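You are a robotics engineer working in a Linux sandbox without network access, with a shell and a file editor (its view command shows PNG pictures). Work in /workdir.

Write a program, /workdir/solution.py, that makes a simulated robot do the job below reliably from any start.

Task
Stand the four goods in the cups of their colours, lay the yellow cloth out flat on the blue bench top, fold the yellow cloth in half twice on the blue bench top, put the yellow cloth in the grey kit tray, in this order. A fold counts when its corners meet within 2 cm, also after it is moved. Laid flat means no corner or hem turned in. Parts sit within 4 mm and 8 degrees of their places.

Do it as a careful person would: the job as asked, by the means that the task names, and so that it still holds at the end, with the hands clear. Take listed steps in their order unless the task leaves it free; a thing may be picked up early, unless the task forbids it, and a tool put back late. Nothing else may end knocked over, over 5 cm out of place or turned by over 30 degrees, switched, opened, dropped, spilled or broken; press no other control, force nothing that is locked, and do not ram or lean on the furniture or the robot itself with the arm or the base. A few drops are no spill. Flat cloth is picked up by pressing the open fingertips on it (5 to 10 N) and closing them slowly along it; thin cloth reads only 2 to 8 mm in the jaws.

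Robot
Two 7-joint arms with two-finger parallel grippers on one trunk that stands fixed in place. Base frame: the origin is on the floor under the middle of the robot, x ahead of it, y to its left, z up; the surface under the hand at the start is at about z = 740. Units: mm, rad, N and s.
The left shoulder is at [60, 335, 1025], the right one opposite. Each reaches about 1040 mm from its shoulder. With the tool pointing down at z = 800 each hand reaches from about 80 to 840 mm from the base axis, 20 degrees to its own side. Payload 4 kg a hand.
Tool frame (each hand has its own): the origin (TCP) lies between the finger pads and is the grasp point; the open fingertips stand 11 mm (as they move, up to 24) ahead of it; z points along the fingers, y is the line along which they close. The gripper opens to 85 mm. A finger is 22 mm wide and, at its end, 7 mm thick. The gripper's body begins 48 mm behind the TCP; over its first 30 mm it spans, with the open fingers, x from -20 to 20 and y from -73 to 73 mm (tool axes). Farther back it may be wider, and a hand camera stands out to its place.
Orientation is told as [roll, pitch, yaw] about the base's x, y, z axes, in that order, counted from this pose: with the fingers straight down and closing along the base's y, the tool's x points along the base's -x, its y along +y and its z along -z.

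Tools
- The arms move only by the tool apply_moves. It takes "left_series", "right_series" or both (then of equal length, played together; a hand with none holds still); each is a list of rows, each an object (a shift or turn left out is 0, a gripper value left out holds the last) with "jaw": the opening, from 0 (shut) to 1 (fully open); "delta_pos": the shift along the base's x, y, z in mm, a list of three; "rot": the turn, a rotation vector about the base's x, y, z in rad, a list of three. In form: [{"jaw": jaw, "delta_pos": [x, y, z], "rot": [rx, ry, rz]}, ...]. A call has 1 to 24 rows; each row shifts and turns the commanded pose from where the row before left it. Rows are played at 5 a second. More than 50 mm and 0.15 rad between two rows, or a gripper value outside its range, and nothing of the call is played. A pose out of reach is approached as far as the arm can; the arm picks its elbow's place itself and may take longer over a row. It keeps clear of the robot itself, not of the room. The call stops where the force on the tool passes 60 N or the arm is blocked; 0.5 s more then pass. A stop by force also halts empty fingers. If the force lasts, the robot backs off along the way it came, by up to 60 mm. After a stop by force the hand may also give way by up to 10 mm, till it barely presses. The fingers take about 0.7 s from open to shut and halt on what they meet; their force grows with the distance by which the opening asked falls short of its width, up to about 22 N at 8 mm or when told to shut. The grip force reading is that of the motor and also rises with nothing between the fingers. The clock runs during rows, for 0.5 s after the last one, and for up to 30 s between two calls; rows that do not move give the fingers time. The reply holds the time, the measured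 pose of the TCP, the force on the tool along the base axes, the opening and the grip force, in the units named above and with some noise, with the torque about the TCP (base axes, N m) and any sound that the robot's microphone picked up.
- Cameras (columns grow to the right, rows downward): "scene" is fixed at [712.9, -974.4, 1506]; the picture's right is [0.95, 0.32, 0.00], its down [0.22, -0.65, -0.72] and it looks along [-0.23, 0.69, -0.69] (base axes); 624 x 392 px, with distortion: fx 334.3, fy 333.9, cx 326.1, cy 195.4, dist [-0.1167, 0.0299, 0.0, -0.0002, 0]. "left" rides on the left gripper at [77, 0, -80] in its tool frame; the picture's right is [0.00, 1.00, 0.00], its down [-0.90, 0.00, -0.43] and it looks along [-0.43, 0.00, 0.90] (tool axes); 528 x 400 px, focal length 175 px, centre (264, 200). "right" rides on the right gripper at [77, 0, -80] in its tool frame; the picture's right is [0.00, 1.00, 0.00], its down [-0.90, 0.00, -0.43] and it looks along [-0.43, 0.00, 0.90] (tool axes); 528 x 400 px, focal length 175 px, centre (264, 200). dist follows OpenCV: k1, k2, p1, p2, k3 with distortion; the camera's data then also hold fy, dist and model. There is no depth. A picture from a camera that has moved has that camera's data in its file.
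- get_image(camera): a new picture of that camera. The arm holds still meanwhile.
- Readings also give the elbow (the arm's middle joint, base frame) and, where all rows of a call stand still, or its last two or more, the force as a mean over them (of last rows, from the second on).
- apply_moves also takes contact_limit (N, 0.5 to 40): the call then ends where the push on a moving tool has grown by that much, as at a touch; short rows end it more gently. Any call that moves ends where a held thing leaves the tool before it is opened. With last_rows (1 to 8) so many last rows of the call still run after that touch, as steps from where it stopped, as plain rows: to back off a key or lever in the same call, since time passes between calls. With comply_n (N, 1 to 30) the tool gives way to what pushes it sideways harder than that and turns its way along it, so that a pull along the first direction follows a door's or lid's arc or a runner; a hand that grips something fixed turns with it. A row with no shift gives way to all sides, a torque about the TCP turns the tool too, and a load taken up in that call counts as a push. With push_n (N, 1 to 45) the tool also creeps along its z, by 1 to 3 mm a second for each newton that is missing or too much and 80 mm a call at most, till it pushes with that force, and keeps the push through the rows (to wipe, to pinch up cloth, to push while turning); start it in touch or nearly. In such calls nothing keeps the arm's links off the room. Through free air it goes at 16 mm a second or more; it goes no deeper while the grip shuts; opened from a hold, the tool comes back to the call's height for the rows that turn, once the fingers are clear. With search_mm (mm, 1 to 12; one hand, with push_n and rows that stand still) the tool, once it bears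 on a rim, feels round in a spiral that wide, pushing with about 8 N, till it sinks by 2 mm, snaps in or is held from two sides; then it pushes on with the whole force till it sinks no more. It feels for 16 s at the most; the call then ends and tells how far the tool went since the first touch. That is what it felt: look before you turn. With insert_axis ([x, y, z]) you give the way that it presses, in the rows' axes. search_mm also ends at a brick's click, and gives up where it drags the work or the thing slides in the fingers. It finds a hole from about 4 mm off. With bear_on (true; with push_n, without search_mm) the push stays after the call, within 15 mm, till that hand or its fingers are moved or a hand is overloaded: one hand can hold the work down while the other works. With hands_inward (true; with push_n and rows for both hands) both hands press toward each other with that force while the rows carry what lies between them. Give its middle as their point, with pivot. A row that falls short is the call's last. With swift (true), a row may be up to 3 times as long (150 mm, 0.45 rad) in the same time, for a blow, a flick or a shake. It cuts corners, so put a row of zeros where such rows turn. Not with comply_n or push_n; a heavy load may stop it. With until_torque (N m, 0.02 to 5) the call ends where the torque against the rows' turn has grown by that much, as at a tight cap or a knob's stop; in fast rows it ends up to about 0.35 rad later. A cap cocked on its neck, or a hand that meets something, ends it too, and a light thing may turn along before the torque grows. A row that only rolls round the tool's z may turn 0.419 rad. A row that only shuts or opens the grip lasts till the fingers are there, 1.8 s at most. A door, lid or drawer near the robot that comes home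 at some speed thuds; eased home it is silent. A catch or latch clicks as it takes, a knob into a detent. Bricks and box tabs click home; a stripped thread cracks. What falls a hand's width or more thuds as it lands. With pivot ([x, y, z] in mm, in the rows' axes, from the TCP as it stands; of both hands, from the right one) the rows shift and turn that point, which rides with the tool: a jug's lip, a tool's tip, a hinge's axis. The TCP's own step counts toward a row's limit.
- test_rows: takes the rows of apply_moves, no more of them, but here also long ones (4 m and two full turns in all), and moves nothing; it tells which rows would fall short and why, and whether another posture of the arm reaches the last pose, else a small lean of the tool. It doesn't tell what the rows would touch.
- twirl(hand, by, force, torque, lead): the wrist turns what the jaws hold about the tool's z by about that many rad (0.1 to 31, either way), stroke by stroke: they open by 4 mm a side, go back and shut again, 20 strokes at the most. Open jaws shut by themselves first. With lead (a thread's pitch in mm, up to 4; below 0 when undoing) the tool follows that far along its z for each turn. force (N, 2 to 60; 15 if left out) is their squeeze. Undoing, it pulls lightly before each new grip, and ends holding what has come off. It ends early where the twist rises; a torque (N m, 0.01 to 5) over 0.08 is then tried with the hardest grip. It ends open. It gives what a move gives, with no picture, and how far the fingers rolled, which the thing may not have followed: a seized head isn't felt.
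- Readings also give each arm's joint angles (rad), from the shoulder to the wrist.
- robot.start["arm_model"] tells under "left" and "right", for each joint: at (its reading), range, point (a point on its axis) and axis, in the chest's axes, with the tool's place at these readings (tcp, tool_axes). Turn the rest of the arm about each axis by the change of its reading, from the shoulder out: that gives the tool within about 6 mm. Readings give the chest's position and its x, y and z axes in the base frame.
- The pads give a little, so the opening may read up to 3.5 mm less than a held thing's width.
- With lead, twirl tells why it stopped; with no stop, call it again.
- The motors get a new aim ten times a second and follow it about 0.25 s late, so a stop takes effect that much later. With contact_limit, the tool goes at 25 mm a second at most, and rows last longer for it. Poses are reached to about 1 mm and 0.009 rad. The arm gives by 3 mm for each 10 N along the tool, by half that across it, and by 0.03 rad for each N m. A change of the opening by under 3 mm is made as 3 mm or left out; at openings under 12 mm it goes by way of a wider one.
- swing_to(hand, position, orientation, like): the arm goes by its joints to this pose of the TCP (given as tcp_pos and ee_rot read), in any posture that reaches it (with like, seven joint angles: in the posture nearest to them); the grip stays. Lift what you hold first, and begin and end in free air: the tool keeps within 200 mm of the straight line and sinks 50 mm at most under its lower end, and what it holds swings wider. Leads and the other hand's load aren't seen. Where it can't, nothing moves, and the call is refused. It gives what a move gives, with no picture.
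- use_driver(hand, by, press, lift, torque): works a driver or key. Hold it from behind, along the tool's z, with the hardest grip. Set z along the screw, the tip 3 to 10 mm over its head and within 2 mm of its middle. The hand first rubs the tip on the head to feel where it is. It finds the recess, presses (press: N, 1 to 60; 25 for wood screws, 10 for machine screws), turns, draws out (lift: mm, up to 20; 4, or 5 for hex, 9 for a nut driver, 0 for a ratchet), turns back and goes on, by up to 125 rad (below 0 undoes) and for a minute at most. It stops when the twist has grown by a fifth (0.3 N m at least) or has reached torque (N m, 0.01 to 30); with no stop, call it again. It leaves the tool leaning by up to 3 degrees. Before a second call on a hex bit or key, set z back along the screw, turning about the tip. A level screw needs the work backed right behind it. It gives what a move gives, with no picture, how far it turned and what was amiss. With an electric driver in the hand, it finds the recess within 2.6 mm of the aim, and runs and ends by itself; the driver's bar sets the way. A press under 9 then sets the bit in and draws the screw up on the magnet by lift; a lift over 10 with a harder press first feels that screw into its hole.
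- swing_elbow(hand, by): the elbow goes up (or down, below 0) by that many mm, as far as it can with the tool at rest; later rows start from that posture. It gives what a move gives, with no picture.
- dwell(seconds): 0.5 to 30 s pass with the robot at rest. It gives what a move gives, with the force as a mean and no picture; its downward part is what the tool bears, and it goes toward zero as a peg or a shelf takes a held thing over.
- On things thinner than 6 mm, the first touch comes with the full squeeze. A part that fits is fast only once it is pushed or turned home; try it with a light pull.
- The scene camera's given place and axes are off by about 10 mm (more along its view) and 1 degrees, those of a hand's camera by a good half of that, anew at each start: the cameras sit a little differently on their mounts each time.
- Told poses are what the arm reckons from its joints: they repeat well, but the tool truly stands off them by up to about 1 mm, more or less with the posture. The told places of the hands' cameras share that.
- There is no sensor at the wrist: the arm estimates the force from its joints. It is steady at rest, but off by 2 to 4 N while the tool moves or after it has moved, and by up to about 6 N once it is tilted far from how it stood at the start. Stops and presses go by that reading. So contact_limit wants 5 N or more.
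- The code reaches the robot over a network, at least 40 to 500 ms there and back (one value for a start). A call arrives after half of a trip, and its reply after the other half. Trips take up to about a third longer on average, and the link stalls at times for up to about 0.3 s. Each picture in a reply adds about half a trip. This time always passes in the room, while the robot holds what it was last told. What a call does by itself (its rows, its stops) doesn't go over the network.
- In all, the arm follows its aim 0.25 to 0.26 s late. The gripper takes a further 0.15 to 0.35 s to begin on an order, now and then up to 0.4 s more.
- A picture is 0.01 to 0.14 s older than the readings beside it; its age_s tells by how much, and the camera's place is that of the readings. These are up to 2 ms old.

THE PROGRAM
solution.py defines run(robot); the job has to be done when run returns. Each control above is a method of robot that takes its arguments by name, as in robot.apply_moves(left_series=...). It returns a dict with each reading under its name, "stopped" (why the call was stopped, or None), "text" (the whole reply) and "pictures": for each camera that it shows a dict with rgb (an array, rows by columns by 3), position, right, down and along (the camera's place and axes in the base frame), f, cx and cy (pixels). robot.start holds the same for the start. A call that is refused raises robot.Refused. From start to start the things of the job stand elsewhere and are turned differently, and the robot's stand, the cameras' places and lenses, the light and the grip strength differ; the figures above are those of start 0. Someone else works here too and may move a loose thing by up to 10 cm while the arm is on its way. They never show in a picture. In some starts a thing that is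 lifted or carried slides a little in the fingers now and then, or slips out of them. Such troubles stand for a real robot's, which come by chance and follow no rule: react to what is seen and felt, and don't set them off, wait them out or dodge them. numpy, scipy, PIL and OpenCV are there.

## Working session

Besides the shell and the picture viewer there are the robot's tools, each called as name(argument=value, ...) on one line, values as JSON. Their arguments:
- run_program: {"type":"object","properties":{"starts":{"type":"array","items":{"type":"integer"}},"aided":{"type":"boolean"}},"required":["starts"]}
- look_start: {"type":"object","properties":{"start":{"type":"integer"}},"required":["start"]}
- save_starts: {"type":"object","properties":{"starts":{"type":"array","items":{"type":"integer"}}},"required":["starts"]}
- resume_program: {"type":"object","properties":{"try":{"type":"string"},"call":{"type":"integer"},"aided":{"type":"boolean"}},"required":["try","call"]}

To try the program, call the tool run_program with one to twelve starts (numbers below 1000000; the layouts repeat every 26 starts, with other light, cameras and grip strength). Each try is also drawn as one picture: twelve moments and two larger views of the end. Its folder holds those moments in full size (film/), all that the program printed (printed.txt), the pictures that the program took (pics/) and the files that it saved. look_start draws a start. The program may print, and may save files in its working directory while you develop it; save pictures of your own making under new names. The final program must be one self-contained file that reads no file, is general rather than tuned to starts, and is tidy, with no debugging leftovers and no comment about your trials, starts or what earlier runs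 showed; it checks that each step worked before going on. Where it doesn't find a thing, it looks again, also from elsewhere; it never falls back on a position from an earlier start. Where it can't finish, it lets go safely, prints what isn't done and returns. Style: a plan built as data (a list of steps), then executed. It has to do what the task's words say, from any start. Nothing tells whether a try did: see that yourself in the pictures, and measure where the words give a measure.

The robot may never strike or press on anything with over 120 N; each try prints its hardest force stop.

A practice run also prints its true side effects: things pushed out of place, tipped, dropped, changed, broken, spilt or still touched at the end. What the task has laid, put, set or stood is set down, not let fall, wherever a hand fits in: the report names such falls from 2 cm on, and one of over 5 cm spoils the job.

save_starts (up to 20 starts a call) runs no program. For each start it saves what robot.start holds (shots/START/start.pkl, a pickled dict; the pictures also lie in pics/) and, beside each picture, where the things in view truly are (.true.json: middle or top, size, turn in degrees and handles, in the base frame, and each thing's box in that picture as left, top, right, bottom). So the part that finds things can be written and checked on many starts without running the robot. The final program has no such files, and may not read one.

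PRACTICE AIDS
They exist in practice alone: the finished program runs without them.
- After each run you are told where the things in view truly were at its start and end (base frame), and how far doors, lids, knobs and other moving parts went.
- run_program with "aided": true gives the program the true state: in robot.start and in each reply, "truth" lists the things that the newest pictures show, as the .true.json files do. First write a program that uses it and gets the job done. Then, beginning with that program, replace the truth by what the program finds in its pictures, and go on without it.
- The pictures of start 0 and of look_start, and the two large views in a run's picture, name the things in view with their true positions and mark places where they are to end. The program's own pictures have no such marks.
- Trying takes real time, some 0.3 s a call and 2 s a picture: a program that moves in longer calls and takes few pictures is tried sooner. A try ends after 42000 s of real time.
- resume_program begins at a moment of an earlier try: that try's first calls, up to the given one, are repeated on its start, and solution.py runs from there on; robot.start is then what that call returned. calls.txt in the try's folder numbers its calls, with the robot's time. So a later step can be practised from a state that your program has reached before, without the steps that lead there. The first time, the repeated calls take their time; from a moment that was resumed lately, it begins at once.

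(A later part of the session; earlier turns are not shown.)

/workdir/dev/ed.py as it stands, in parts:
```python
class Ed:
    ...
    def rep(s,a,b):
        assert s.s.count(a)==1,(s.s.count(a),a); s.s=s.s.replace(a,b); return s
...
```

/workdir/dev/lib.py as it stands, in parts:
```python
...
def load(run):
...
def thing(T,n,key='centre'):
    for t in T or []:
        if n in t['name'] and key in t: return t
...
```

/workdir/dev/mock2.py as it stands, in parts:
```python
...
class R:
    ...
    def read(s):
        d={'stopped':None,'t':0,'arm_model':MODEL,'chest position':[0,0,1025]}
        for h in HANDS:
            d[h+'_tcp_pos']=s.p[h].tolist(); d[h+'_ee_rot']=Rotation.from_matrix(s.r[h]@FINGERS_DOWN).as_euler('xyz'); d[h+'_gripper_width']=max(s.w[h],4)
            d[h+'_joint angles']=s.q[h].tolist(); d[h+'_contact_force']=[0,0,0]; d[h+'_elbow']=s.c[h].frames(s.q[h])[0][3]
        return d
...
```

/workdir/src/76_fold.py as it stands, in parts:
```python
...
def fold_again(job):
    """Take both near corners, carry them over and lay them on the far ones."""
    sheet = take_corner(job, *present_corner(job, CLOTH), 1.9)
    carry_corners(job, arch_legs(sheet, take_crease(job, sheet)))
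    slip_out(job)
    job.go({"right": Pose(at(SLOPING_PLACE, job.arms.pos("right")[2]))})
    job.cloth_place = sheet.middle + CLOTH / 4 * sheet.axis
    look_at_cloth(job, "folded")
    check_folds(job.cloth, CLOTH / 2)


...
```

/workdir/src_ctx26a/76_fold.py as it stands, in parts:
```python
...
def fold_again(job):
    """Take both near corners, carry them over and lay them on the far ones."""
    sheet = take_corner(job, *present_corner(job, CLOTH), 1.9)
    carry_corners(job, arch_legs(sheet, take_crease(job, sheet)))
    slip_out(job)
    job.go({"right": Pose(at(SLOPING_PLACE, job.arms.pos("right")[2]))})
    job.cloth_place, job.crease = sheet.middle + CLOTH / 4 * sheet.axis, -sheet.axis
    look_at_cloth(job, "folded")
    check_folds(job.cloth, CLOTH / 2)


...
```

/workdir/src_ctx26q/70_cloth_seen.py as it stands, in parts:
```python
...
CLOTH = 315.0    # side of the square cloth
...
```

View /workdir/view/a.png

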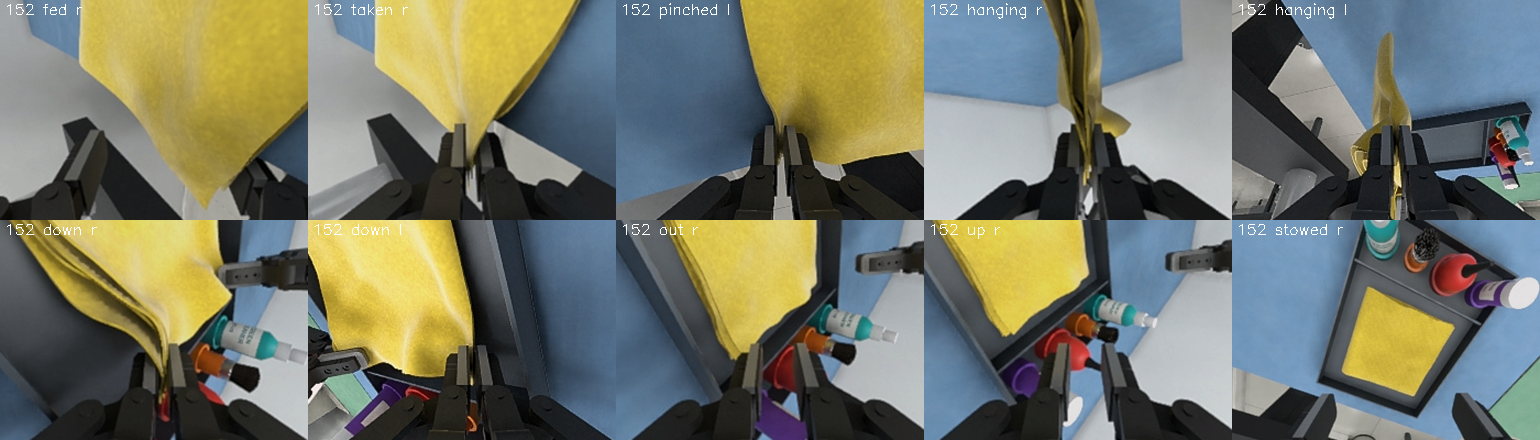

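```bash
cd /workdir
python3 - <<'E'
import sys; sys.path.insert(0,'dev')
from ed import Ed
with Ed('src/76_fold.py') as e:
    e.rep('    job.cloth_place = sheet.middle + CLOTH / 4 * sheet.axis\n','    job.cloth_place, job.crease = sheet.middle + CLOTH / 4 * sheet.axis, -sheet.axis\n')
E
grep -n -E "joint|^## (The|Could|hold)" runs/104_start178/dbg.txt | cut -c1-260 | tail -14
python3 - <<'E'
import pickle,numpy as np,re
L=pickle.load(open('/workdir/runs/104_start178/log.pkl','rb'))
print(L[0][1]['arm_model']['left']['range'])
k=next(i for i,e in enumerate(L) if any('reach' in a for a in e[1]))
for i in range(k-12,len(L)):
    r=L[i][1]
    if 'left_tcp_pos' in r: print(i,L[i][0],len(L[i][2].get('left_series',[])),np.round(r['left_tcp_pos']),np.round(r['left_joint angles'],2),np.round(r['left_elbow']))
E
```

```text
191:## hold 145 {'left': [623.6, 183.9, 2.17, 48.0]} span 0.00 lay [496.2 350. ] [-0.  1.] 490 tip slack 0.00 land
220:173 t230.0 mv8  l[596, 118, 1062] w3.5 F[2, 0, -2] e347  left hand out of reach, approached as far as the arm can: row 2 (row 2: joint 1 at its end (1 is at the shoulder); short by 32.0 mm and 0.0 rad)
221:## The cloth needs another try: left hand out of reach, approached as far as the arm can.
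224:176 t234.1 mv1  l[597, 118, 1062] w3.5 F[1, 0, -2] e346  left hand out of reach, approached as far as the arm can: row 1 (row 1: joint 1 at its end (1 is at the shoulder); short by 2.0 mm and 0.105 rad)
230:182 t240.8 mv1  l[597, 119, 1065] w45.5 F[1, 1, -3] e342  left hand out of reach, approached as far as the arm can: row 1 (row 1: joint 1 at its end (1 is at the shoulder); short by 20.0 mm and 0.0 rad)
231:183 t241.6 mv1  l[596, 120, 1068] w45.5 F[0, 1, -2] e346  left hand out of reach, approached as far as the arm can: row 1 (row 1: joint 1 at its end (1 is at the shoulder); short by 20.0 mm and 0.0 rad)
232:## Could not lay the cloth out flat: left hand out of reach, approached as far as the arm can.
244:## hold 192 {'left': [633.9, 171.2, -2.58, 48.0]} span 0.00 lay [496.2 350. ] [-0.  1.] 490 tip slack 0.00 land
259:206 t282.1 mv8  l[609, 119, 1033] w4.9 F[1, 0, -2] e347  left hand out of reach, approached as far as the arm can: row 6 (row 6: joint 1 at its end (1 is at the shoulder); short by 24.0 mm and 0.0 rad)
260:## The cloth needs another try: left hand out of reach, approached as far as the arm can.
263:209 t286.2 mv1  l[609, 120, 1033] w4.9 F[0, 0, -2] e346  left hand out of reach, approached as far as the arm can: row 1 (row 1: joint 1 at its end (1 is at the shoulder); short by 3.0 mm and 0.14 rad)
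269:215 t293.0 mv1  l[609, 121, 1037] w44.8 F[1, -1, -2] e345  left hand out of reach, approached as far as the arm can: row 1 (row 1: joint 1 at its end (1 is at the shoulder); short by 19.0 mm and 0.0 rad)
270:216 t293.8 mv1  l[610, 122, 1041] w44.8 F[1, 0, -2] e347  left hand out of reach, approached as far as the arm can: row 1 (row 1: joint 1 at its end (1 is at the shoulder); short by 18.0 mm and 0.0 rad)
271:## Could not lay the cloth out flat: left hand out of reach, approached as far as the arm can.
[[-3.05433, 3.05433], [-2.19911, 2.19911], [-3.05433, 3.05433], [0.03491, 2.53073], [-3.05433, 3.05433], [-2.04204, 2.04204], [-3.05433, 3.05433]]
-10 apply_moves 1 [ 609.  121. 1037.] [ 3.06 -1.01  1.68  0.87  1.05  1.86 -1.4 ] [ 412.  345. 1255.]
-9 apply_moves 1 [ 610.  122. 1041.] [ 3.06 -1.    1.68  0.87  1.05  1.86 -1.4 ] [ 411.  347. 1257.]
-8 apply_moves 1 [ 610.  122. 1041.] [ 3.06 -1.    1.68  0.87  1.05  1.86 -1.4 ] [ 411.  347. 1257.]
-7 swing_elbow 0 [ 610.  122. 1041.] [ 3.06 -1.    1.68  0.87  1.05  1.86 -1.4 ] [ 411.  347. 1257.]
-6 apply_moves 2 [ 610.  122. 1041.] [ 3.06 -1.    1.68  0.87  1.05  1.86 -1.4 ] [ 411.  347. 1257.]
-5 apply_moves 1 [ 610.  122. 1041.] [ 3.06 -1.    1.68  0.87  1.05  1.86 -1.4 ] [ 411.  347. 1257.]
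-4 swing_to 0 [ 479.  256. 1042.] [ 2.45 -0.82  1.46  1.56  0.82  1.66  2.19] [ 300.  514. 1318.]
-3 apply_moves 1 [ 479.  256. 1042.] [ 2.45 -0.82  1.46  1.56  0.82  1.66  2.19] [ 300.  514. 1318.]
-2 swing_elbow 0 [ 479.  257. 1042.] [ 2.81 -0.32  2.53  1.54  0.19  1.33  2.83] [ 189.  356. 1425.]
-1 apply_moves 23 [470. 360. 950.] [ 2.52 -0.4   2.48  1.78  0.27  1.05 -0.14] [ 200.  409. 1414.]
0 start 0 [ 479.  257. 1042.] [ 2.45 -0.8   1.47  1.55  0.8   1.65  2.21] [ 297.  512. 1321.]
1 apply_moves 1 [ 500.  272. 1037.] [ 2.45 -0.82  1.53  1.5   0.82  1.65  2.15] [ 300.  513. 1318.]
2 swing_elbow 0 [ 500.  271. 1037.] [ 2.74 -0.4   2.42  1.5   0.26  1.35  2.68] [ 212.  377. 1415.]
3 swing_elbow 0 [ 500.  271. 1037.] [ 2.74 -0.4   2.42  1.5   0.26  1.35  2.68] [ 212.  378. 1415.]
4 apply_moves 5 [ 583.  330. 1015.] [ 2.73 -0.6   2.46  1.26  0.37  1.4   2.25] [ 282.  409. 1374.]
7 apply_moves 1 [583. 330. 974.] [ 2.7  -0.65  2.41  1.34  0.43  1.31  2.2 ] [ 294.  424. 1362.]
8 swing_elbow 0 [584. 330. 975.] [ 2.89 -0.58  2.79  1.33  0.2   1.26  2.38] [ 286.  369. 1378.]
9 swing_elbow 0 [584. 330. 975.] [ 2.89 -0.58  2.79  1.33  0.2   1.26  2.38] [ 286.  369. 1378.]
10 apply_moves 2 [584. 330. 895.] [ 2.75 -0.71  2.54  1.47  0.43  1.1   2.2 ] [ 317.  417. 1346.]
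11 swing_elbow 0 [584. 330. 895.] [ 2.75 -0.71  2.54  1.47  0.42  1.09  2.2 ] [ 317.  417. 1347.]
12 apply_moves 1 [584. 330. 895.] [ 2.75 -0.71  2.54  1.47  0.42  1.09  2.2 ] [ 317.  417. 1347.]
15 apply_moves 1 [584. 330. 895.] [ 2.74 -0.72  2.52  1.47  0.44  1.1   2.05] [ 318.  422. 1345.]
16 swing_elbow 0 [584. 330. 895.] [ 2.93 -0.65  2.87  1.46  0.19  1.05  2.26] [ 313.  365. 1360.]
17 apply_moves 10 [583. 330. 895.] [ 2.78 -0.7   2.59  1.47  0.39  1.09  0.88] [ 317.  409. 1349.]
20 apply_moves 10 [584. 330. 895.] [ 2.71 -0.73  2.46  1.48  0.49  1.11 -0.21] [ 319.  431. 1341.]
21 swing_elbow 0 [584. 330. 896.] [ 2.71 -0.73  2.46  1.48  0.49  1.11 -0.21] [ 318.  431. 1342.]
22 apply_moves 1 [584. 330. 895.] [ 2.72 -0.72  2.48  1.48  0.48  1.1  -0.3 ] [ 318.  427. 1343.]
23 swing_elbow 0 [584. 330. 896.] [ 2.91 -0.65  2.83  1.47  0.22  1.05 -0.09] [ 312.  370. 1360.]
24 apply_moves 1 [584. 330. 895.] [ 2.91 -0.66  2.83  1.47  0.22  1.05 -0.09] [ 312.  371. 1359.]
27 apply_moves 14 [ 401.  340. 1080.] [ 1.91 -0.16  1.8   1.7   0.16  1.4   1.82] [  93.  385. 1441.]
28 apply_moves 0 [ 401.  340. 1080.] [ 1.92 -0.17  1.81  1.7   0.17  1.4   1.81] [  94.  387. 1441.]
30 apply_moves 0 [ 401.  340. 1080.] [ 1.92 -0.17  1.81  1.7   0.17  1.4   1.81] [  94.  387. 1441.]
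32 apply_moves 0 [ 401.  340. 1080.] [ 1.92 -0.17  1.81  1.7   0.17  1.4   1.81] [  94.  387. 1441.]
33 apply_moves 0 [ 401.  340. 1080.] [ 1.92 -0.17  1.81  1.7   0.17  1.4   1.81] [  94.  387. 1441.]
34 apply_moves 0 [ 401.  340. 1080.] [ 1.92 -0.17  1.81  1.7   0.17  1.4   1.81] [  94.  387. 1441.]
36 apply_moves 0 [ 401.  340. 1080.] [ 1.92 -0.17  1.81  1.7   0.17  1.41  1.81] [  94.  387. 1441.]
38 apply_moves 0 [ 401.  340. 1080.] [ 1.92 -0.17  1.81  1.7   0.17  1.4   1.81] [  94.  387. 1441.]
40 apply_moves 0 [ 401.  340. 1080.] [ 1.92 -0.17  1.81  1.7   0.17  1.41  1.81] [  94.  387. 1441.]
42 apply_moves 0 [ 401.  340. 1080.] [ 1.92 -0.17  1.81  1.7   0.17  1.41  1.81] [  94.  387. 1441.]
44 apply_moves 0 [ 401.  340. 1080.] [ 1.92 -0.17  1.81  1.7   0.17  1.41  1.81] [  94.  387. 1441.]
46 apply_moves 0 [ 401.  340. 1080.] [ 1.91 -0.17  1.81  1.7   0.17  1.41  1.81] [  94.  387. 1441.]
48 apply_moves 0 [ 401.  340. 1080.] [ 1.92 -0.17  1.81  1.7   0.17  1.41  1.81] [  94.  387. 1441.]
49 apply_moves 0 [ 401.  340. 1080.] [ 1.92 -0.17  1.81  1.7   0.17  1.4   1.81] [  94.  387. 1441.]
50 apply_moves 0 [ 401.  340. 1080.] [ 1.91 -0.17  1.81  1.7   0.17  1.4   1.81] [  94.  387. 1441.]
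52 apply_moves 0 [ 401.  340. 1080.] [ 1.91 -0.17  1.81  1.7   0.17  1.41  1.81] [  94.  387. 1441.]
54 apply_moves 0 [ 401.  340. 1080.] [ 1.91 -0.17  1.81  1.7   0.17  1.41  1.81] [  94.  387. 1441.]
56 apply_moves 0 [ 401.  340. 1080.] [ 1.91 -0.17  1.81  1.7   0.17  1.41  1.81] [  94.  387. 1441.]
57 apply_moves 0 [ 401.  340. 1080.] [ 1.92 -0.17  1.81  1.7   0.17  1.41  1.81] [  94.  387. 1441.]
59 apply_moves 0 [ 401.  340. 1080.] [ 1.91 -0.17  1.81  1.7   0.17  1.41  1.81] [  94.  387. 1441.]
61 apply_moves 0 [ 401.  340. 1080.] [ 1.91 -0.17  1.81  1.7   0.17  1.41  1.81] [  94.  387. 1441.]
63 apply_moves 0 [ 401.  340. 1080.] [ 1.91 -0.17  1.81  1.7   0.17  1.4   1.81] [  94.  387. 1441.]
65 apply_moves 0 [ 401.  340. 1080.] [ 1.91 -0.17  1.81  1.7   0.17  1.41  1.81] [  94.  387. 1441.]
67 apply_moves 0 [ 401.  340. 1080.] [ 1.91 -0.17  1.81  1.7   0.17  1.41  1.81] [  94.  387. 1441.]
69 apply_moves 0 [ 401.  340. 1080.] [ 1.91 -0.17  1.81  1.7   0.17  1.41  1.81] [  94.  387. 1441.]
71 apply_moves 0 [ 401.  340. 1080.] [ 1.91 -0.17  1.81  1.7   0.17  1.41  1.81] [  94.  387. 1441.]
72 apply_moves 0 [ 401.  340. 1080.] [ 1.91 -0.17  1.81  1.7   0.17  1.41  1.81] [  94.  387. 1441.]
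73 apply_moves 0 [ 401.  340. 1080.] [ 1.91 -0.17  1.81  1.7   0.17  1.41  1.81] [  94.  387. 1440.]
75 apply_moves 0 [ 401.  340. 1080.] [ 1.91 -0.17  1.81  1.7   0.17  1.41  1.81] [  94.  387. 1440.]
77 apply_moves 0 [ 401.  340. 1080.] [ 1.91 -0.17  1.8   1.7   0.17  1.41  1.81] [  94.  387. 1440.]
79 apply_moves 0 [ 401.  340. 1080.] [ 1.91 -0.17  1.8   1.7   0.17  1.41  1.81] [  94.  387. 1440.]
81 apply_moves 0 [ 401.  340. 1080.] [ 1.91 -0.17  1.8   1.7   0.17  1.41  1.81] [  94.  387. 1440.]
83 apply_moves 0 [ 401.  340. 1080.] [ 1.91 -0.17  1.8   1.7   0.17  1.41  1.81] [  94.  387. 1440.]
84 apply_moves 0 [ 401.  340. 1080.] [ 1.91 -0.17  1.8   1.7   0.17  1.41  1.81] [  94.  387. 1440.]
86 apply_moves 0 [ 401.  340. 1080.] [ 1.91 -0.17  1.8   1.7   0.17  1.41  1.81] [  94.  388. 1440.]
88 apply_moves 0 [ 401.  340. 1080.] [ 1.91 -0.17  1.8   1.7   0.17  1.41  1.81] [  95.  388. 1440.]
90 apply_moves 0 [ 401.  340. 1080.] [ 1.91 -0.17  1.8   1.7   0.17  1.41  1.81] [  95.  388. 1440.]
92 apply_moves 0 [ 401.  340. 1080.] [ 1.91 -0.17  1.8   1.7   0.17  1.41  1.81] [  94.  388. 1440.]
94 apply_moves 0 [ 401.  340. 1080.] [ 1.91 -0.17  1.8   1.7   0.17  1.41  1.81] [  94.  387. 1440.]
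95 apply_moves 0 [ 401.  340. 1080.] [ 1.91 -0.17  1.8   1.7   0.17  1.41  1.81] [  94.  387. 1440.]
96 apply_moves 0 [ 401.  340. 1080.] [ 1.91 -0.17  1.8   1.7   0.17  1.41  1.81] [  94.  388. 1440.]
98 apply_moves 0 [ 401.  340. 1080.] [ 1.91 -0.17  1.8   1.7   0.17  1.41  1.81] [  94.  388. 1440.]
100 apply_moves 0 [ 401.  340. 1080.] [ 1.91 -0.17  1.8   1.7   0.17  1.41  1.81] [  94.  388. 1440.]
102 apply_moves 0 [ 401.  340. 1080.] [ 1.91 -0.17  1.8   1.7   0.17  1.41  1.81] [  95.  388. 1440.]
104 apply_moves 0 [ 401.  340. 1080.] [ 1.91 -0.17  1.8   1.7   0.17  1.41  1.81] [  94.  388. 1440.]
106 apply_moves 0 [ 401.  340. 1080.] [ 1.91 -0.17  1.8   1.7   0.17  1.41  1.81] [  94.  388. 1440.]
107 apply_moves 0 [ 401.  340. 1080.] [ 1.91 -0.17  1.8   1.7   0.17  1.41  1.81] [  94.  388. 1440.]
109 apply_moves 0 [ 401.  340. 1080.] [ 1.91 -0.17  1.8   1.7   0.17  1.41  1.81] [  94.  388. 1440.]
111 apply_moves 0 [ 401.  340. 1080.] [ 1.91 -0.17  1.8   1.7   0.17  1.41  1.81] [  94.  388. 1440.]
112 swing_elbow 0 [ 401.  340. 1080.] [ 1.91 -0.17  1.8   1.7   0.17  1.41  1.81] [  94.  388. 1440.]
113 apply_moves 0 [ 401.  340. 1080.] [ 1.91 -0.17  1.8   1.7   0.17  1.41  1.81] [  95.  388. 1440.]
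114 swing_elbow 0 [ 401.  340. 1080.] [ 1.91 -0.17  1.8   1.7   0.17  1.41  1.81] [  94.  388. 1440.]
115 apply_moves 0 [ 401.  340. 1080.] [ 1.91 -0.17  1.8   1.7   0.17  1.41  1.81] [  95.  388. 1440.]
116 swing_elbow 0 [ 401.  340. 1080.] [ 1.91 -0.17  1.8   1.7   0.17  1.41  1.81] [  94.  388. 1440.]
117 apply_moves 0 [ 401.  340. 1080.] [ 1.91 -0.17  1.8   1.7   0.17  1.41  1.81] [  95.  388. 1440.]
119 apply_moves 0 [ 401.  340. 1080.] [ 1.91 -0.17  1.8   1.7   0.17  1.41  1.81] [  94.  388. 1440.]
121 apply_moves 0 [ 401.  340. 1080.] [ 1.91 -0.17  1.8   1.7   0.17  1.41  1.81] [  94.  388. 1440.]
123 apply_moves 0 [ 401.  340. 1080.] [ 1.91 -0.17  1.8   1.7   0.17  1.41  1.81] [  94.  388. 1440.]
125 apply_moves 0 [ 401.  340. 1080.] [ 1.91 -0.17  1.8   1.7   0.17  1.41  1.81] [  94.  388. 1440.]
127 apply_moves 0 [ 401.  340. 1080.] [ 1.91 -0.17  1.8   1.7   0.17  1.41  1.81] [  94.  388. 1440.]
128 apply_moves 0 [ 401.  340. 1080.] [ 1.91 -0.17  1.8   1.7   0.17  1.41  1.81] [  94.  388. 1440.]
129 apply_moves 0 [ 401.  340. 1080.] [ 1.91 -0.17  1.8   1.7   0.17  1.41  1.81] [  95.  388. 1440.]
131 apply_moves 0 [ 401.  340. 1080.] [ 1.91 -0.17  1.8   1.7   0.17  1.41  1.81] [  94.  388. 1440.]
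132 apply_moves 0 [ 401.  340. 1080.] [ 1.91 -0.17  1.8   1.7   0.17  1.41  1.81] [  94.  388. 1440.]
133 swing_elbow 0 [ 401.  340. 1080.] [ 1.91 -0.17  1.8   1.7   0.17  1.41  1.81] [  95.  388. 1440.]
134 apply_moves 0 [ 401.  340. 1080.] [ 1.91 -0.17  1.8   1.7   0.17  1.41  1.81] [  95.  388. 1440.]
135 swing_elbow 0 [ 401.  340. 1080.] [ 1.91 -0.17  1.8   1.7   0.17  1.41  1.81] [  95.  388. 1440.]
136 apply_moves 0 [ 401.  340. 1080.] [ 1.91 -0.17  1.8   1.7   0.17  1.41  1.81] [  94.  388. 1440.]
137 swing_elbow 0 [ 401.  340. 1080.] [ 1.91 -0.17  1.8   1.7   0.17  1.41  1.81] [  95.  388. 1440.]
138 apply_moves 0 [ 401.  340. 1080.] [ 1.91 -0.17  1.8   1.7   0.17  1.41  1.81] [  95.  388. 1440.]
139 swing_elbow 0 [ 401.  340. 1080.] [ 1.91 -0.17  1.8   1.7   0.17  1.41  1.81] [  95.  388. 1440.]
140 apply_moves 0 [ 401.  340. 1080.] [ 1.91 -0.17  1.8   1.7   0.17  1.41  1.81] [  94.  388. 1440.]
142 apply_moves 10 [ 488.  297. 1079.] [ 2.56 -0.37  2.24  1.44  0.3   1.48  0.46] [ 193.  399. 1418.]
143 swing_elbow 0 [ 487.  297. 1080.] [ 2.67 -0.33  2.43  1.44  0.22  1.46  0.54] [ 185.  375. 1424.]
144 apply_moves 7 [ 544.  270. 1080.] [ 2.8  -0.49  2.41  1.22  0.32  1.54 -0.34] [ 250.  379. 1398.]
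146 apply_moves 1 [ 544.  270. 1080.] [ 2.8  -0.49  2.41  1.22  0.32  1.54 -0.34] [ 249.  379. 1398.]
147 swing_elbow 0 [ 544.  270. 1081.] [ 2.88 -0.46  2.57  1.22  0.25  1.52 -0.28] [ 244.  360. 1402.]
148 apply_moves 3 [ 579.  233. 1008.] [ 2.85 -0.66  2.3   1.25  0.48  1.43 -0.09] [ 309.  388. 1359.]
149 swing_elbow 0 [ 579.  233. 1008.] [ 3.   -0.59  2.62  1.25  0.28  1.38  0.06] [ 292.  347. 1376.]
150 apply_moves 2 [601. 208. 960.] [ 2.94 -0.75  2.37  1.23  0.51  1.35  0.16] [ 341.  370. 1335.]
151 swing_elbow 0 [601. 208. 960.] [ 3.   -0.72  2.5   1.23  0.42  1.33  0.22] [ 334.  353. 1344.]
152 apply_moves 2 [624. 184. 911.] [ 2.99 -0.88  2.33  1.18  0.61  1.32  0.36] [ 380.  363. 1297.]
153 swing_elbow 0 [624. 184. 911.] [ 3.   -0.86  2.38  1.19  0.57  1.3   0.38] [ 376.  357. 1302.]
154 apply_moves 1 [624. 184. 912.] [ 3.   -0.86  2.38  1.19  0.57  1.3   0.38] [ 376.  357. 1302.]
155 apply_moves 1 [623. 184. 876.] [ 2.98 -0.91  2.35  1.25  0.63  1.23  0.33] [ 388.  367. 1286.]
156 swing_elbow 0 [624. 184. 876.] [ 3.05 -0.86  2.53  1.24  0.49  1.19  0.43] [ 378.  341. 1301.]
157 apply_moves 2 [624. 184. 806.] [ 2.98 -1.    2.38  1.31  0.71  1.1   0.28] [ 411.  369. 1255.]
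158 swing_elbow 0 [624. 184. 806.] [ 3.05 -0.95  2.55  1.31  0.55  1.04  0.38] [ 401.  343. 1272.]
159 apply_moves 2 [624. 184. 780.] [ 3.01 -1.02  2.45  1.33  0.68  1.03  0.29] [ 416.  360. 1247.]
160 swing_elbow 0 [624. 184. 780.] [ 3.03 -1.01  2.49  1.33  0.64  1.02  0.32] [ 414.  353. 1252.]
161 apply_moves 1 [624. 184. 766.] [ 3.01 -1.05  2.45  1.33  0.7   1.01  0.28] [ 421.  361. 1239.]
162 apply_moves 7 [625. 183. 766.] [ 3.02 -1.05  2.45  1.34  0.72  1.01  0.27] [ 422.  359. 1239.]
163 apply_moves 1 [623. 185. 774.] [ 2.98 -1.06  2.37  1.33  0.77  1.06  0.23] [ 423.  373. 1234.]
164 swing_elbow 0 [623. 184. 774.] [ 3.05 -1.01  2.53  1.33  0.61  0.99  0.33] [ 414.  347. 1252.]
165 apply_moves 2 [621. 182. 820.] [ 2.99 -0.98  2.39  1.31  0.68  1.12  0.28] [ 405.  365. 1264.]
166 swing_elbow 0 [621. 181. 819.] [ 3.06 -0.93  2.55  1.31  0.53  1.07  0.38] [ 396.  340. 1278.]
167 apply_moves 2 [618. 173. 885.] [ 3.01 -0.88  2.38  1.25  0.6   1.23  0.33] [ 382.  356. 1295.]
168 swing_elbow 0 [618. 173. 885.] [ 3.04 -0.87  2.44  1.25  0.55  1.22  0.36] [ 379.  347. 1300.]
169 apply_moves 2 [614. 165. 950.] [ 3.02 -0.82  2.34  1.15  0.56  1.38  0.35] [ 365.  350. 1314.]
170 swing_elbow 0 [615. 165. 950.] [ 3.05 -0.8   2.42  1.14  0.5   1.37  0.39] [ 360.  340. 1320.]
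171 apply_moves 2 [ 602.  135. 1020.] [ 3.06 -0.82  2.17  1.    0.64  1.6   0.28] [ 363.  340. 1317.]
172 swing_elbow 0 [ 603.  135. 1020.] [ 3.06 -0.82  2.17  0.99  0.64  1.6   0.28] [ 364.  339. 1316.]
173 apply_moves 8 [ 596.  118. 1062.] [ 3.06 -1.    1.56  0.87  1.12  1.92  0.08] [ 411.  347. 1256.]
174 apply_moves 0 [ 596.  118. 1062.] [ 3.06 -1.    1.56  0.87  1.12  1.92  0.08] [ 411.  346. 1256.]
175 apply_moves 1 [ 596.  118. 1062.] [ 3.06 -1.    1.56  0.87  1.12  1.92  0.08] [ 411.  346. 1256.]
176 apply_moves 1 [ 597.  118. 1062.] [ 3.06 -1.01  1.56  0.86  1.12  1.93  0.09] [ 412.  346. 1255.]
177 apply_moves 1 [ 597.  118. 1062.] [ 3.06 -1.01  1.56  0.86  1.12  1.93  0.09] [ 412.  346. 1255.]
178 swing_elbow 0 [ 597.  118. 1062.] [ 3.06 -0.98  1.64  0.86  1.05  1.9   0.11] [ 405.  345. 1265.]
179 apply_moves 2 [ 597.  118. 1062.] [ 3.06 -0.98  1.64  0.86  1.05  1.9   0.11] [ 405.  345. 1265.]
180 swing_elbow 0 [ 597.  118. 1062.] [ 3.06 -0.96  1.68  0.86  1.01  1.88  0.12] [ 401.  345. 1271.]
181 apply_moves 1 [ 597.  118. 1062.] [ 3.06 -0.96  1.68  0.86  1.01  1.88  0.12] [ 401.  345. 1271.]
182 apply_moves 1 [ 597.  119. 1065.] [ 3.07 -0.96  1.68  0.85  1.02  1.88  0.12] [ 401.  343. 1271.]
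183 apply_moves 1 [ 596.  120. 1068.] [ 3.06 -0.96  1.67  0.86  1.01  1.88  0.12] [ 400.  347. 1273.]
184 apply_moves 1 [ 596.  120. 1068.] [ 3.06 -0.96  1.67  0.86  1.01  1.88  0.12] [ 400.  347. 1273.]
185 swing_elbow 0 [ 596.  120. 1068.] [ 3.06 -0.96  1.67  0.86  1.01  1.88  0.12] [ 400.  347. 1273.]
186 apply_moves 2 [ 596.  120. 1068.] [ 3.06 -0.96  1.67  0.86  1.01  1.88  0.12] [ 400.  347. 1273.]
187 apply_moves 1 [ 596.  120. 1068.] [ 3.06 -0.96  1.67  0.86  1.01  1.88  0.12] [ 400.  347. 1273.]
188 swing_to 0 [ 480.  257. 1043.] [ 2.45 -0.82  1.46  1.55  0.82  1.66  2.19] [ 300.  514. 1318.]
189 apply_moves 1 [ 480.  257. 1043.] [ 2.45 -0.82  1.46  1.55  0.82  1.66  2.19] [ 300.  514. 1318.]
190 swing_elbow 0 [ 479.  257. 1042.] [ 2.8  -0.33  2.51  1.54  0.2   1.33  2.83] [ 190.  358. 1424.]
191 apply_moves 23 [ 547.  268. 1080.] [ 2.78 -0.51  2.36  1.22  0.35  1.54 -0.36] [ 255.  386. 1394.]
193 apply_moves 1 [ 547.  268. 1079.] [ 2.78 -0.51  2.36  1.22  0.35  1.54 -0.36] [ 255.  386. 1394.]
194 swing_elbow 0 [ 547.  268. 1079.] [ 2.84 -0.49  2.48  1.21  0.29  1.53 -0.31] [ 249.  371. 1399.]
195 apply_moves 2 [ 582.  229. 1012.] [ 2.98 -0.61  2.57  1.22  0.31  1.4  -0.6 ] [ 297.  350. 1372.]
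196 swing_elbow 0 [ 582.  229. 1013.] [ 2.98 -0.61  2.57  1.22  0.31  1.4  -0.6 ] [ 297.  350. 1372.]
197 apply_moves 4 [634. 171. 912.] [ 3.05 -0.89  2.4   1.12  0.57  1.34 -1.15] [ 384.  344. 1293.]
198 apply_moves 1 [634. 171. 877.] [ 3.02 -0.94  2.35  1.19  0.65  1.26 -1.2 ] [ 396.  356. 1278.]
199 swing_elbow 0 [634. 171. 876.] [ 3.04 -0.92  2.4   1.18  0.6   1.25 -1.18] [ 393.  349. 1282.]
200 apply_moves 5 [634. 171. 767.] [ 3.02 -1.08  2.4   1.28  0.75  1.06 -1.27] [ 429.  357. 1226.]
201 apply_moves 7 [636. 170. 768.] [ 3.02 -1.08  2.4   1.28  0.75  1.04 -1.28] [ 428.  358. 1227.]
202 apply_moves 1 [632. 173. 786.] [ 3.02 -1.06  2.38  1.26  0.74  1.11 -1.26] [ 424.  358. 1234.]
203 swing_elbow 0 [632. 172. 785.] [ 3.04 -1.04  2.44  1.26  0.69  1.09 -1.24] [ 421.  350. 1240.]
204 apply_moves 2 [628. 164. 851.] [ 3.02 -0.98  2.33  1.22  0.69  1.23 -1.25] [ 406.  355. 1264.]
205 swing_elbow 0 [629. 165. 850.] [ 3.04 -0.96  2.38  1.22  0.65  1.22 -1.22] [ 403.  348. 1269.]
206 apply_moves 8 [ 609.  119. 1033.] [ 3.06 -1.05  1.57  0.88  1.15  1.9  -1.43] [ 422.  347. 1238.]
207 apply_moves 0 [ 609.  119. 1032.] [ 3.06 -1.05  1.57  0.88  1.15  1.9  -1.43] [ 422.  347. 1238.]
208 apply_moves 1 [ 609.  119. 1032.] [ 3.06 -1.05  1.57  0.88  1.15  1.9  -1.43] [ 422.  347. 1238.]
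209 apply_moves 1 [ 609.  120. 1033.] [ 3.06 -1.06  1.57  0.88  1.15  1.9  -1.43] [ 423.  347. 1238.]
210 apply_moves 1 [ 609.  120. 1033.] [ 3.06 -1.05  1.57  0.88  1.15  1.9  -1.43] [ 423.  347. 1238.]
211 swing_elbow 0 [ 609.  120. 1033.] [ 3.06 -1.03  1.65  0.88  1.09  1.86 -1.41] [ 416.  346. 1248.]
212 apply_moves 2 [ 609.  120. 1033.] [ 3.06 -1.03  1.65  0.88  1.09  1.86 -1.41] [ 416.  346. 1248.]
213 swing_elbow 0 [ 610.  120. 1033.] [ 3.06 -1.01  1.68  0.88  1.05  1.85 -1.4 ] [ 413.  346. 1253.]
214 apply_moves 1 [ 609.  120. 1033.] [ 3.06 -1.01  1.68  0.88  1.05  1.85 -1.4 ] [ 413.  346. 1253.]
215 apply_moves 1 [ 609.  121. 1037.] [ 3.06 -1.01  1.68  0.87  1.05  1.86 -1.4 ] [ 412.  345. 1255.]
216 apply_moves 1 [ 610.  122. 1041.] [ 3.06 -1.    1.68  0.87  1.05  1.86 -1.4 ] [ 411.  347. 1257.]
217 apply_moves 1 [ 610.  122. 1041.] [ 3.06 -1.    1.68  0.87  1.05  1.86 -1.4 ] [ 411.  347. 1257.]
218 swing_elbow 0 [ 610.  122. 1041.] [ 3.06 -1.    1.68  0.87  1.05  1.86 -1.4 ] [ 411.  347. 1257.]
219 apply_moves 2 [ 610.  122. 1041.] [ 3.06 -1.    1.68  0.87  1.05  1.86 -1.4 ] [ 411.  347. 1257.]
220 apply_moves 1 [ 610.  122. 1041.] [ 3.06 -1.    1.68  0.87  1.05  1.86 -1.4 ] [ 411.  347. 1257.]
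221 swing_to 0 [ 479.  256. 1042.] [ 2.45 -0.82  1.46  1.56  0.82  1.66  2.19] [ 300.  514. 1318.]
222 apply_moves 1 [ 479.  256. 1042.] [ 2.45 -0.82  1.46  1.56  0.82  1.66  2.19] [ 300.  514. 1318.]
223 swing_elbow 0 [ 479.  257. 1042.] [ 2.81 -0.32  2.53  1.54  0.19  1.33  2.83] [ 189.  356. 1425.]
224 apply_moves 23 [470. 360. 950.] [ 2.52 -0.4   2.48  1.78  0.27  1.05 -0.14] [ 200.  409. 1414.]
```

```bash
cd /workdir
cat > /tmp/sv.py <<'E'
import pickle,numpy as np,glob,os
seen={}
for d in sorted(glob.glob('/workdir/runs/*_start*'))[::-1]:
    s=int(d.split('start')[1])
    if s in seen or not os.path.exists(d+'/log.pkl') or os.path.getsize(d+'/log.pkl')>6e7: continue
    try: r=pickle.load(open(d+'/log.pkl','rb'))[0][1]
    except Exception: continue
    if r.get('t',1)==0: seen[s]=r
for f in glob.glob('/workdir/shots/*/start.pkl'): seen.setdefault(int(f.split('/')[-2]),pickle.load(open(f,'rb')))
print(len(seen))
for h in ('left','right'):
    Q=np.array([r[h+'_joint angles'] for r in seen.values()]); S=np.array(list(seen))
    odd=(Q[:,1]<0)|(Q[:,5]<0)|(abs(Q[:,0])>1.6)
    print(h,'normal range',Q[~odd].min(0).round(2),Q[~odd].max(0).round(2))
    for s,q in zip(S[odd],Q[odd]): print('  ',s,q.round(2),np.round(seen[s][h+'_tcp_pos']),np.round(seen[s][h+'_elbow']))
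    P=np.array([r[h+'_tcp_pos'] for r in seen.values()]); print('  tcp',P.min(0),P.max(0),'rot',np.abs([r[h+'_ee_rot'] for r in seen.values()]).max(0))
E
python3 /tmp/sv.py | head -40
```

```text
92
left normal range [-0.73  0.14 -1.29  1.23  0.09  1.25  2.3 ] [ 0.31  0.76 -0.37  1.57  0.71  1.57  2.83]
   178 [ 2.45 -0.8   1.47  1.55  0.8   1.65  2.21] [ 479.  257. 1042.] [ 297.  512. 1321.]
   12 [ 2.22 -0.74  1.65  1.63  0.74  1.48  2.51] [ 488.  354. 1007.] [ 237.  543. 1341.]
  tcp [395.2  87.7 992.8] [ 548.3  364.2 1102.3] rot [0.004 0.004 0.004]
right normal range [-0.83  0.27 -1.54  1.25 -0.46  1.29 -2.66] [0.7  0.69 1.17 1.61 0.68 1.6  2.61]
  tcp [ 408.8 -376.7  992.4] [ 548.5  -75.1 1102.2] rot [0.004 0.004 0.007]
```

```bash
cd /workdir && cat src/30_views.py | sed -n 1,125p; cat dev/t_n.py
```

```text
# ---------------------------------------------------------------- pictures

BENCH_COLOUR = np.array([88.0, 116.0, 142.0])
# Hue (degrees), half width of the hue band, least saturation.
HUES = {"red": (1, 12, 0.42), "orange": (24, 10, 0.45), "yellow": (52, 16, 0.3), "teal": (180, 15, 0.5),
        "blue": (210, 12, 0.24), "purple": (263, 24, 0.38)}


def sample(image, pixels):
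    """Bilinear values of a picture or mask at (column, row) positions."""
    where = [pixels[..., 1], pixels[..., 0]]
    if image.ndim == 3:
        return np.stack([sample(image[..., k], pixels) for k in range(image.shape[2])], -1)
    return map_coordinates(image, where, order=1, mode="nearest", output=np.float32)


def disc(radius):
    return cv2.getStructuringElement(cv2.MORPH_ELLIPSE, (2 * radius + 1, 2 * radius + 1))


class Camera:
    """A hand's camera: its told mount, its colour balance and the correction found by calibration
    (shift and turn in its own axes, and the relative error of the focal length)."""

    def __init__(self, picture, tcp):
        self.mount = np.array([picture[k] for k in ("right", "down", "along")]) @ (picture["position"] - tcp)
        self.fix = np.zeros(7)
        self.gain = np.ones(3, np.float32)

    def balance(self, picture):
        """Scale the colours so that the bench top gets its usual blue."""
        hsv = cv2.cvtColor(picture["rgb"].astype(np.float32) / 255, cv2.COLOR_RGB2HSV)
        bluish = (np.abs(hsv[..., 0] - 210) < 18) & (hsv[..., 1] > 0.17) & (hsv[..., 2] > 0.25)
        if bluish.sum() > 2000:
            bluish &= hsv[..., 1] > 0.75 * np.percentile(hsv[..., 1][bluish], 90)
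            self.gain = (BENCH_COLOUR / np.median(picture["rgb"][bluish], 0)).astype(np.float32)


class View:
    """One picture of a hand's camera with the pose it was taken from."""

    def __init__(self, hand, camera, picture, tcp):
        self.hand, self.camera, self.tcp = hand, camera, np.array(tcp, float)
        self.told_axes = np.array([picture[k] for k in ("right", "down", "along")], float)
        self.told_focal, self.centre = picture["f"], np.array([picture["cx"], picture["cy"]], float)
        rgb = picture["rgb"]
        if np.any(picture.get("dist", 0)):
            lens = np.array([[picture["f"], 0, picture["cx"]], [0, picture["fy"], picture["cy"]], [0, 0, 1]])
            square = lens.copy()
            square[1, 1] = picture["f"]
            rgb = cv2.undistort(rgb, lens, np.asarray(picture["dist"], float), None, square)
        self.rgb = rgb.astype(np.float32) * camera.gain / 255
        self.size = np.array(rgb.shape[1::-1])
        self._masks = {}

    def frame(self, fix=None):
        fix = self.camera.fix if fix is None else fix
        return (self.tcp + (self.camera.mount + fix[:3]) @ self.told_axes,
                turn(-fix[3:6]) @ self.told_axes, self.told_focal * (1 + fix[6]))

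    @property
    def eye(self):
        return self.frame()[0]

    def project(self, points, fix=None):
        eye, axes, focal = self.frame(fix)
        local = (points - eye) @ axes.T
        return local[..., :2] / np.maximum(local[..., 2:], 1.0) * focal + self.centre

    def on_level(self, pixels, z, fix=None):
        """Where the rays through pixels meet the level z."""
        eye, axes, focal = self.frame(fix)
        rays = at((np.asarray(pixels, float) - self.centre) / focal, 1.0) @ axes
        return eye[:2] + rays[..., :2] * ((z - eye[2]) / np.minimum(rays[..., 2], -0.02))[..., None]

    def inside(self, pixels, border=2):
        return np.all((pixels >= border) & (pixels <= self.size - 1 - border), -1)

    @cached_property
    def hsv(self):
        return cv2.cvtColor(cv2.GaussianBlur(self.rgb, (0, 0), 0.7), cv2.COLOR_RGB2HSV)

    def mask(self, colour):
        if colour not in self._masks:
            hue, width, least = HUES[colour]
            h, s, v = cv2.split(self.hsv)
            self._masks[colour] = ((np.abs((h - hue + 180) % 360 - 180) < width) & (s > least)
                                   & (v > (0.2 if colour == "blue" else 0.12))).astype(np.uint8)
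        return self._masks[colour]

    @cached_property
    def backdrop(self):
        """Mask of greys that are neither as dark as the fingers nor as light as a label."""
        _, s, v = cv2.split(self.hsv)
        return ((s < 0.3) & (v > 0.14) & (v < 0.5)).astype(np.uint8)

    def fill(self, points, grow=0):
        """Mask of the convex hull of points in space."""
        image = np.zeros(self.size[::-1], np.uint8)
        pixels = np.clip(self.project(points.reshape(-1, 3)), -4000, 4000)
        cv2.fillConvexPoly(image, cv2.convexHull(np.round(pixels * 8).astype(np.int32)), 1, shift=3)
        return cv2.dilate(image, disc(grow)) if grow else image

    def outline(self, mask):
        """Points on the border of a mask, moved to where the colour is half way between both sides,
        and their outward normals."""
        contours = cv2.findContours(mask, cv2.RETR_EXTERNAL, cv2.CHAIN_APPROX_NONE)[0]
        points = np.concatenate([c[:, 0] for c in contours if len(c) > 8] + [np.zeros((0, 2))]).astype(float)
        points = points[self.inside(points, 5)]
        soft = cv2.GaussianBlur(mask.astype(np.float32), (0, 0), 1.5)
        normals = -np.stack([sample(cv2.Sobel(soft, cv2.CV_32F, *k), points) for k in ((1, 0), (0, 1))], 1)
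        normals /= np.linalg.norm(normals, axis=1, keepdims=True) + 1e-6
        steps = np.linspace(-2.5, 3.5, 13)
        colours = sample(self.rgb, points[:, None] + steps[:, None] * normals[:, None])
        colours -= colours.mean(2, keepdims=True)
        contrast = colours[:, :2].mean(1) - colours[:, -2:].mean(1)
        share = np.einsum("nsk,nk->ns", colours - colours[:, -2:].mean(1, keepdims=True), contrast)
        share = np.clip(share / ((contrast ** 2).sum(1, keepdims=True) + 1e-6), 0, 1)
        return points + normals * (steps[0] - 0.25 + 0.5 * share.sum(1))[:, None], normals


def circle(count):
    angles = np.arange(count) * 2 * np.pi / count
    return np.stack([np.cos(angles), np.sin(angles)], 1)
# close-ups of the open corner: t_n.py RUN bench|tray [starts]
import sys,re; sys.path.insert(0,'/workdir/dev'); from lib import *
ims=[]; h=50; S=260
for d in sorted(glob.glob('/workdir/runs/%s*'%sys.argv[1])):
    if sys.argv[3:] and d.split('start')[1] not in sys.argv[3:]: continue
    calls=[int(a) for a in re.findall(r'## res near %s call (\d+)'%sys.argv[2],open(d+'/dbg.txt').read())]
    if not calls: continue
    L,cams,V=load(os.path.basename(d))
    for v in V:
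        if v.i in calls:
            C=np.array(thing(v.truth,'cloth')['own_corners']); P=v.project(C); m=np.clip(P.mean(0).astype(int),h,v.size-h); z=S/2/h
            im=cv2.resize(bgr(v)[m[1]-h:m[1]+h,m[0]-h:m[0]+h],(S,S),interpolation=cv2.INTER_CUBIC)
            for p,col in zip(P[np.argsort(C[:,2])],[(255,0,0),(0,160,0),(255,0,255),(0,0,255)]): cv2.circle(im,tuple(int(x) for x in (p-m+h+0.5)*z),2,col,1)
            cv2.putText(im,'%s #%d e%.0f d%.0f'%(d[-3:],v.i,np.linalg.norm(C[:,None]-C,axis=2).max(),np.linalg.norm(v.eye-C.mean(0))),(4,14),0,0.5,(255,255,255),1); ims.append(im)
print(len(ims)); tile(ims,6)
```

```bash
cd /workdir && python3 dev/t_n.py 104 tray
```

```text
29
```

View /workdir/view/a.png

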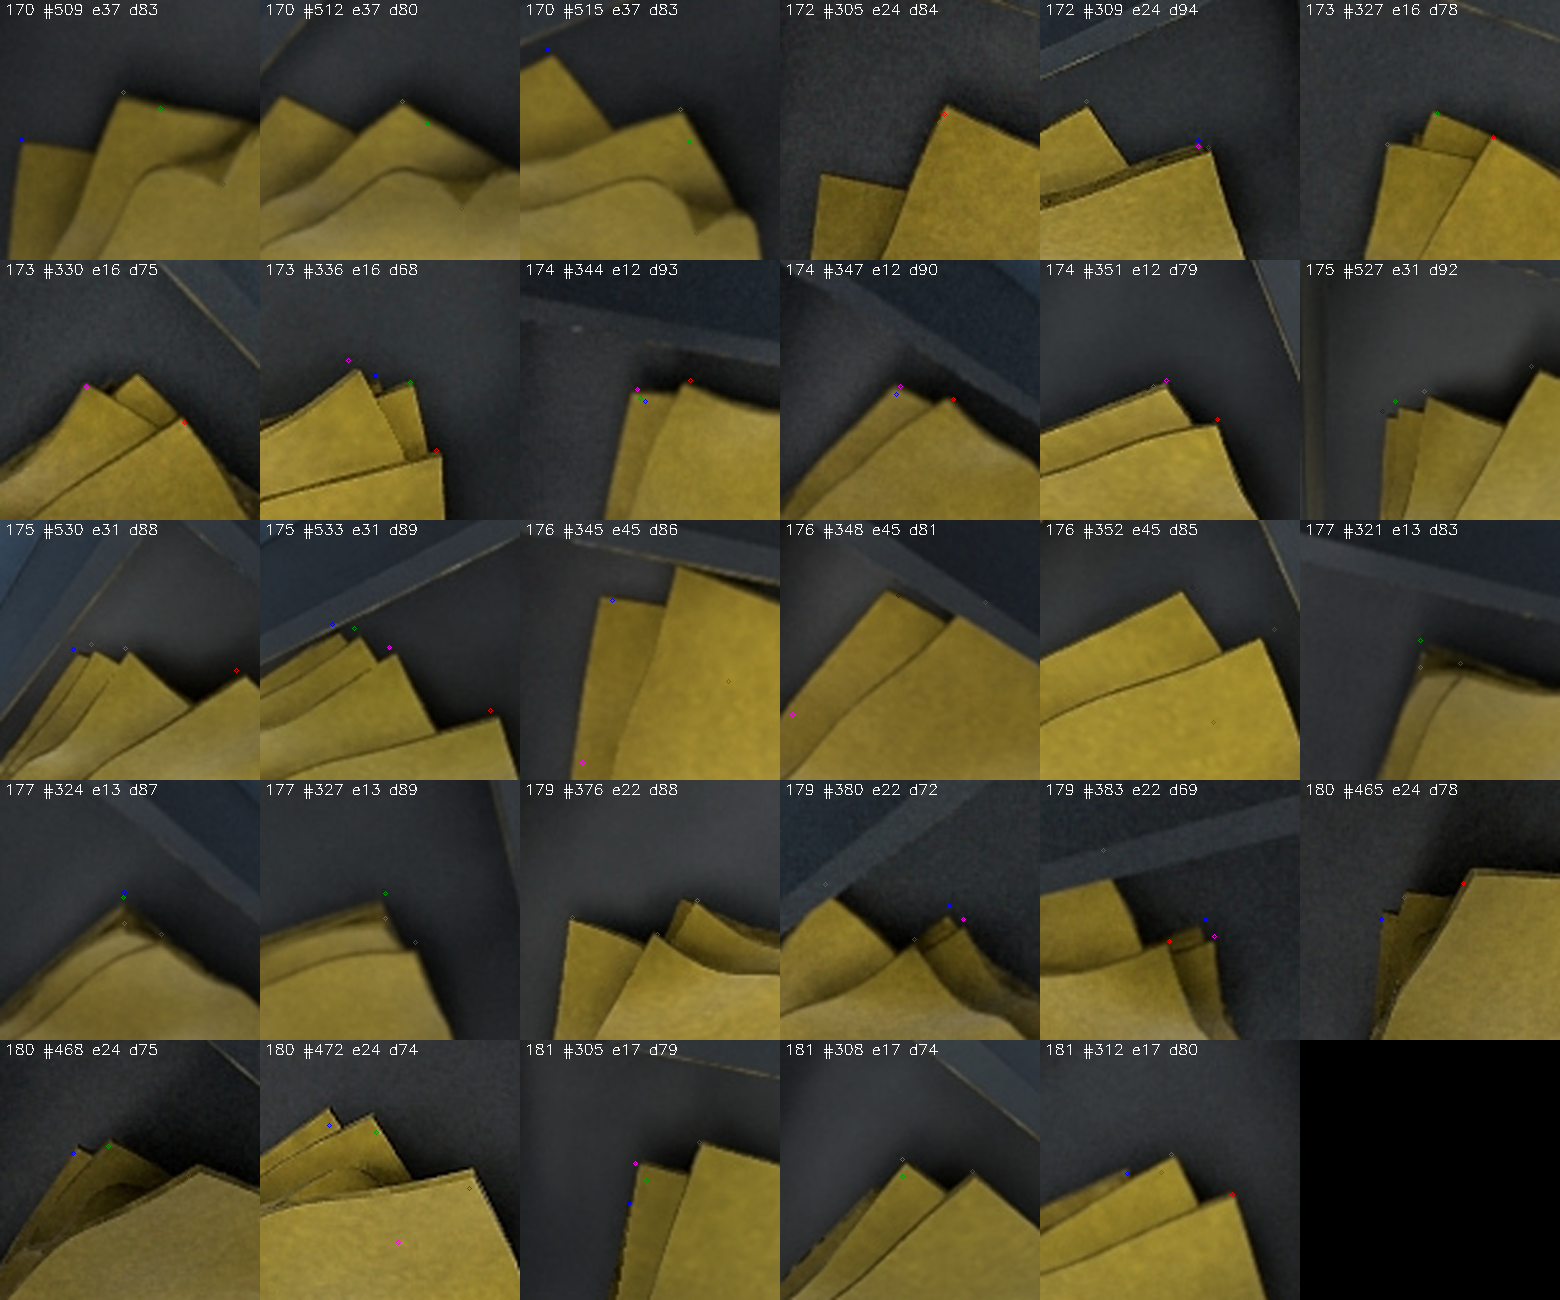

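```bash
cd /workdir && cat > dev/nearset.py <<'E'
# cache of close-ups with truth: nearset.py NNN..
import sys,re; sys.path.insert(0,'/workdir/dev'); from lib import *
f='/workdir/dev/near.pkl'; S=pickle.load(open(f,'rb')) if os.path.exists(f) else {}
for n in sys.argv[1:]:
  for d in sorted(glob.glob('/workdir/runs/%s*'%n)):
    hits=re.findall(r'## res near (bench|tray) call (\d+)',open(d+'/dbg.txt').read())
    if not hits: continue
    L,cams,V=load(os.path.basename(d)); calls={int(i):w for w,i in hits}; top=None; key=None
    for v in V:
        if v.i not in calls:
            top=v; key=None; continue
        pack=lambda v:(v.hand,vars(v.camera),L[v.i][1]['pictures'][v.hand],v.tcp)
        if key is None:
            t=thing(v.truth,'cloth'); key=(os.path.basename(d),calls[v.i],v.i); S[key]=dict(top=pack(top),views=[],truth=t and np.array(t['own_corners']))
        S[key]['views'].append(pack(v))
pickle.dump(S,open(f,'wb')); print(len(S))
E
python3 dev/nearset.py 102 104
```

```text
35
```

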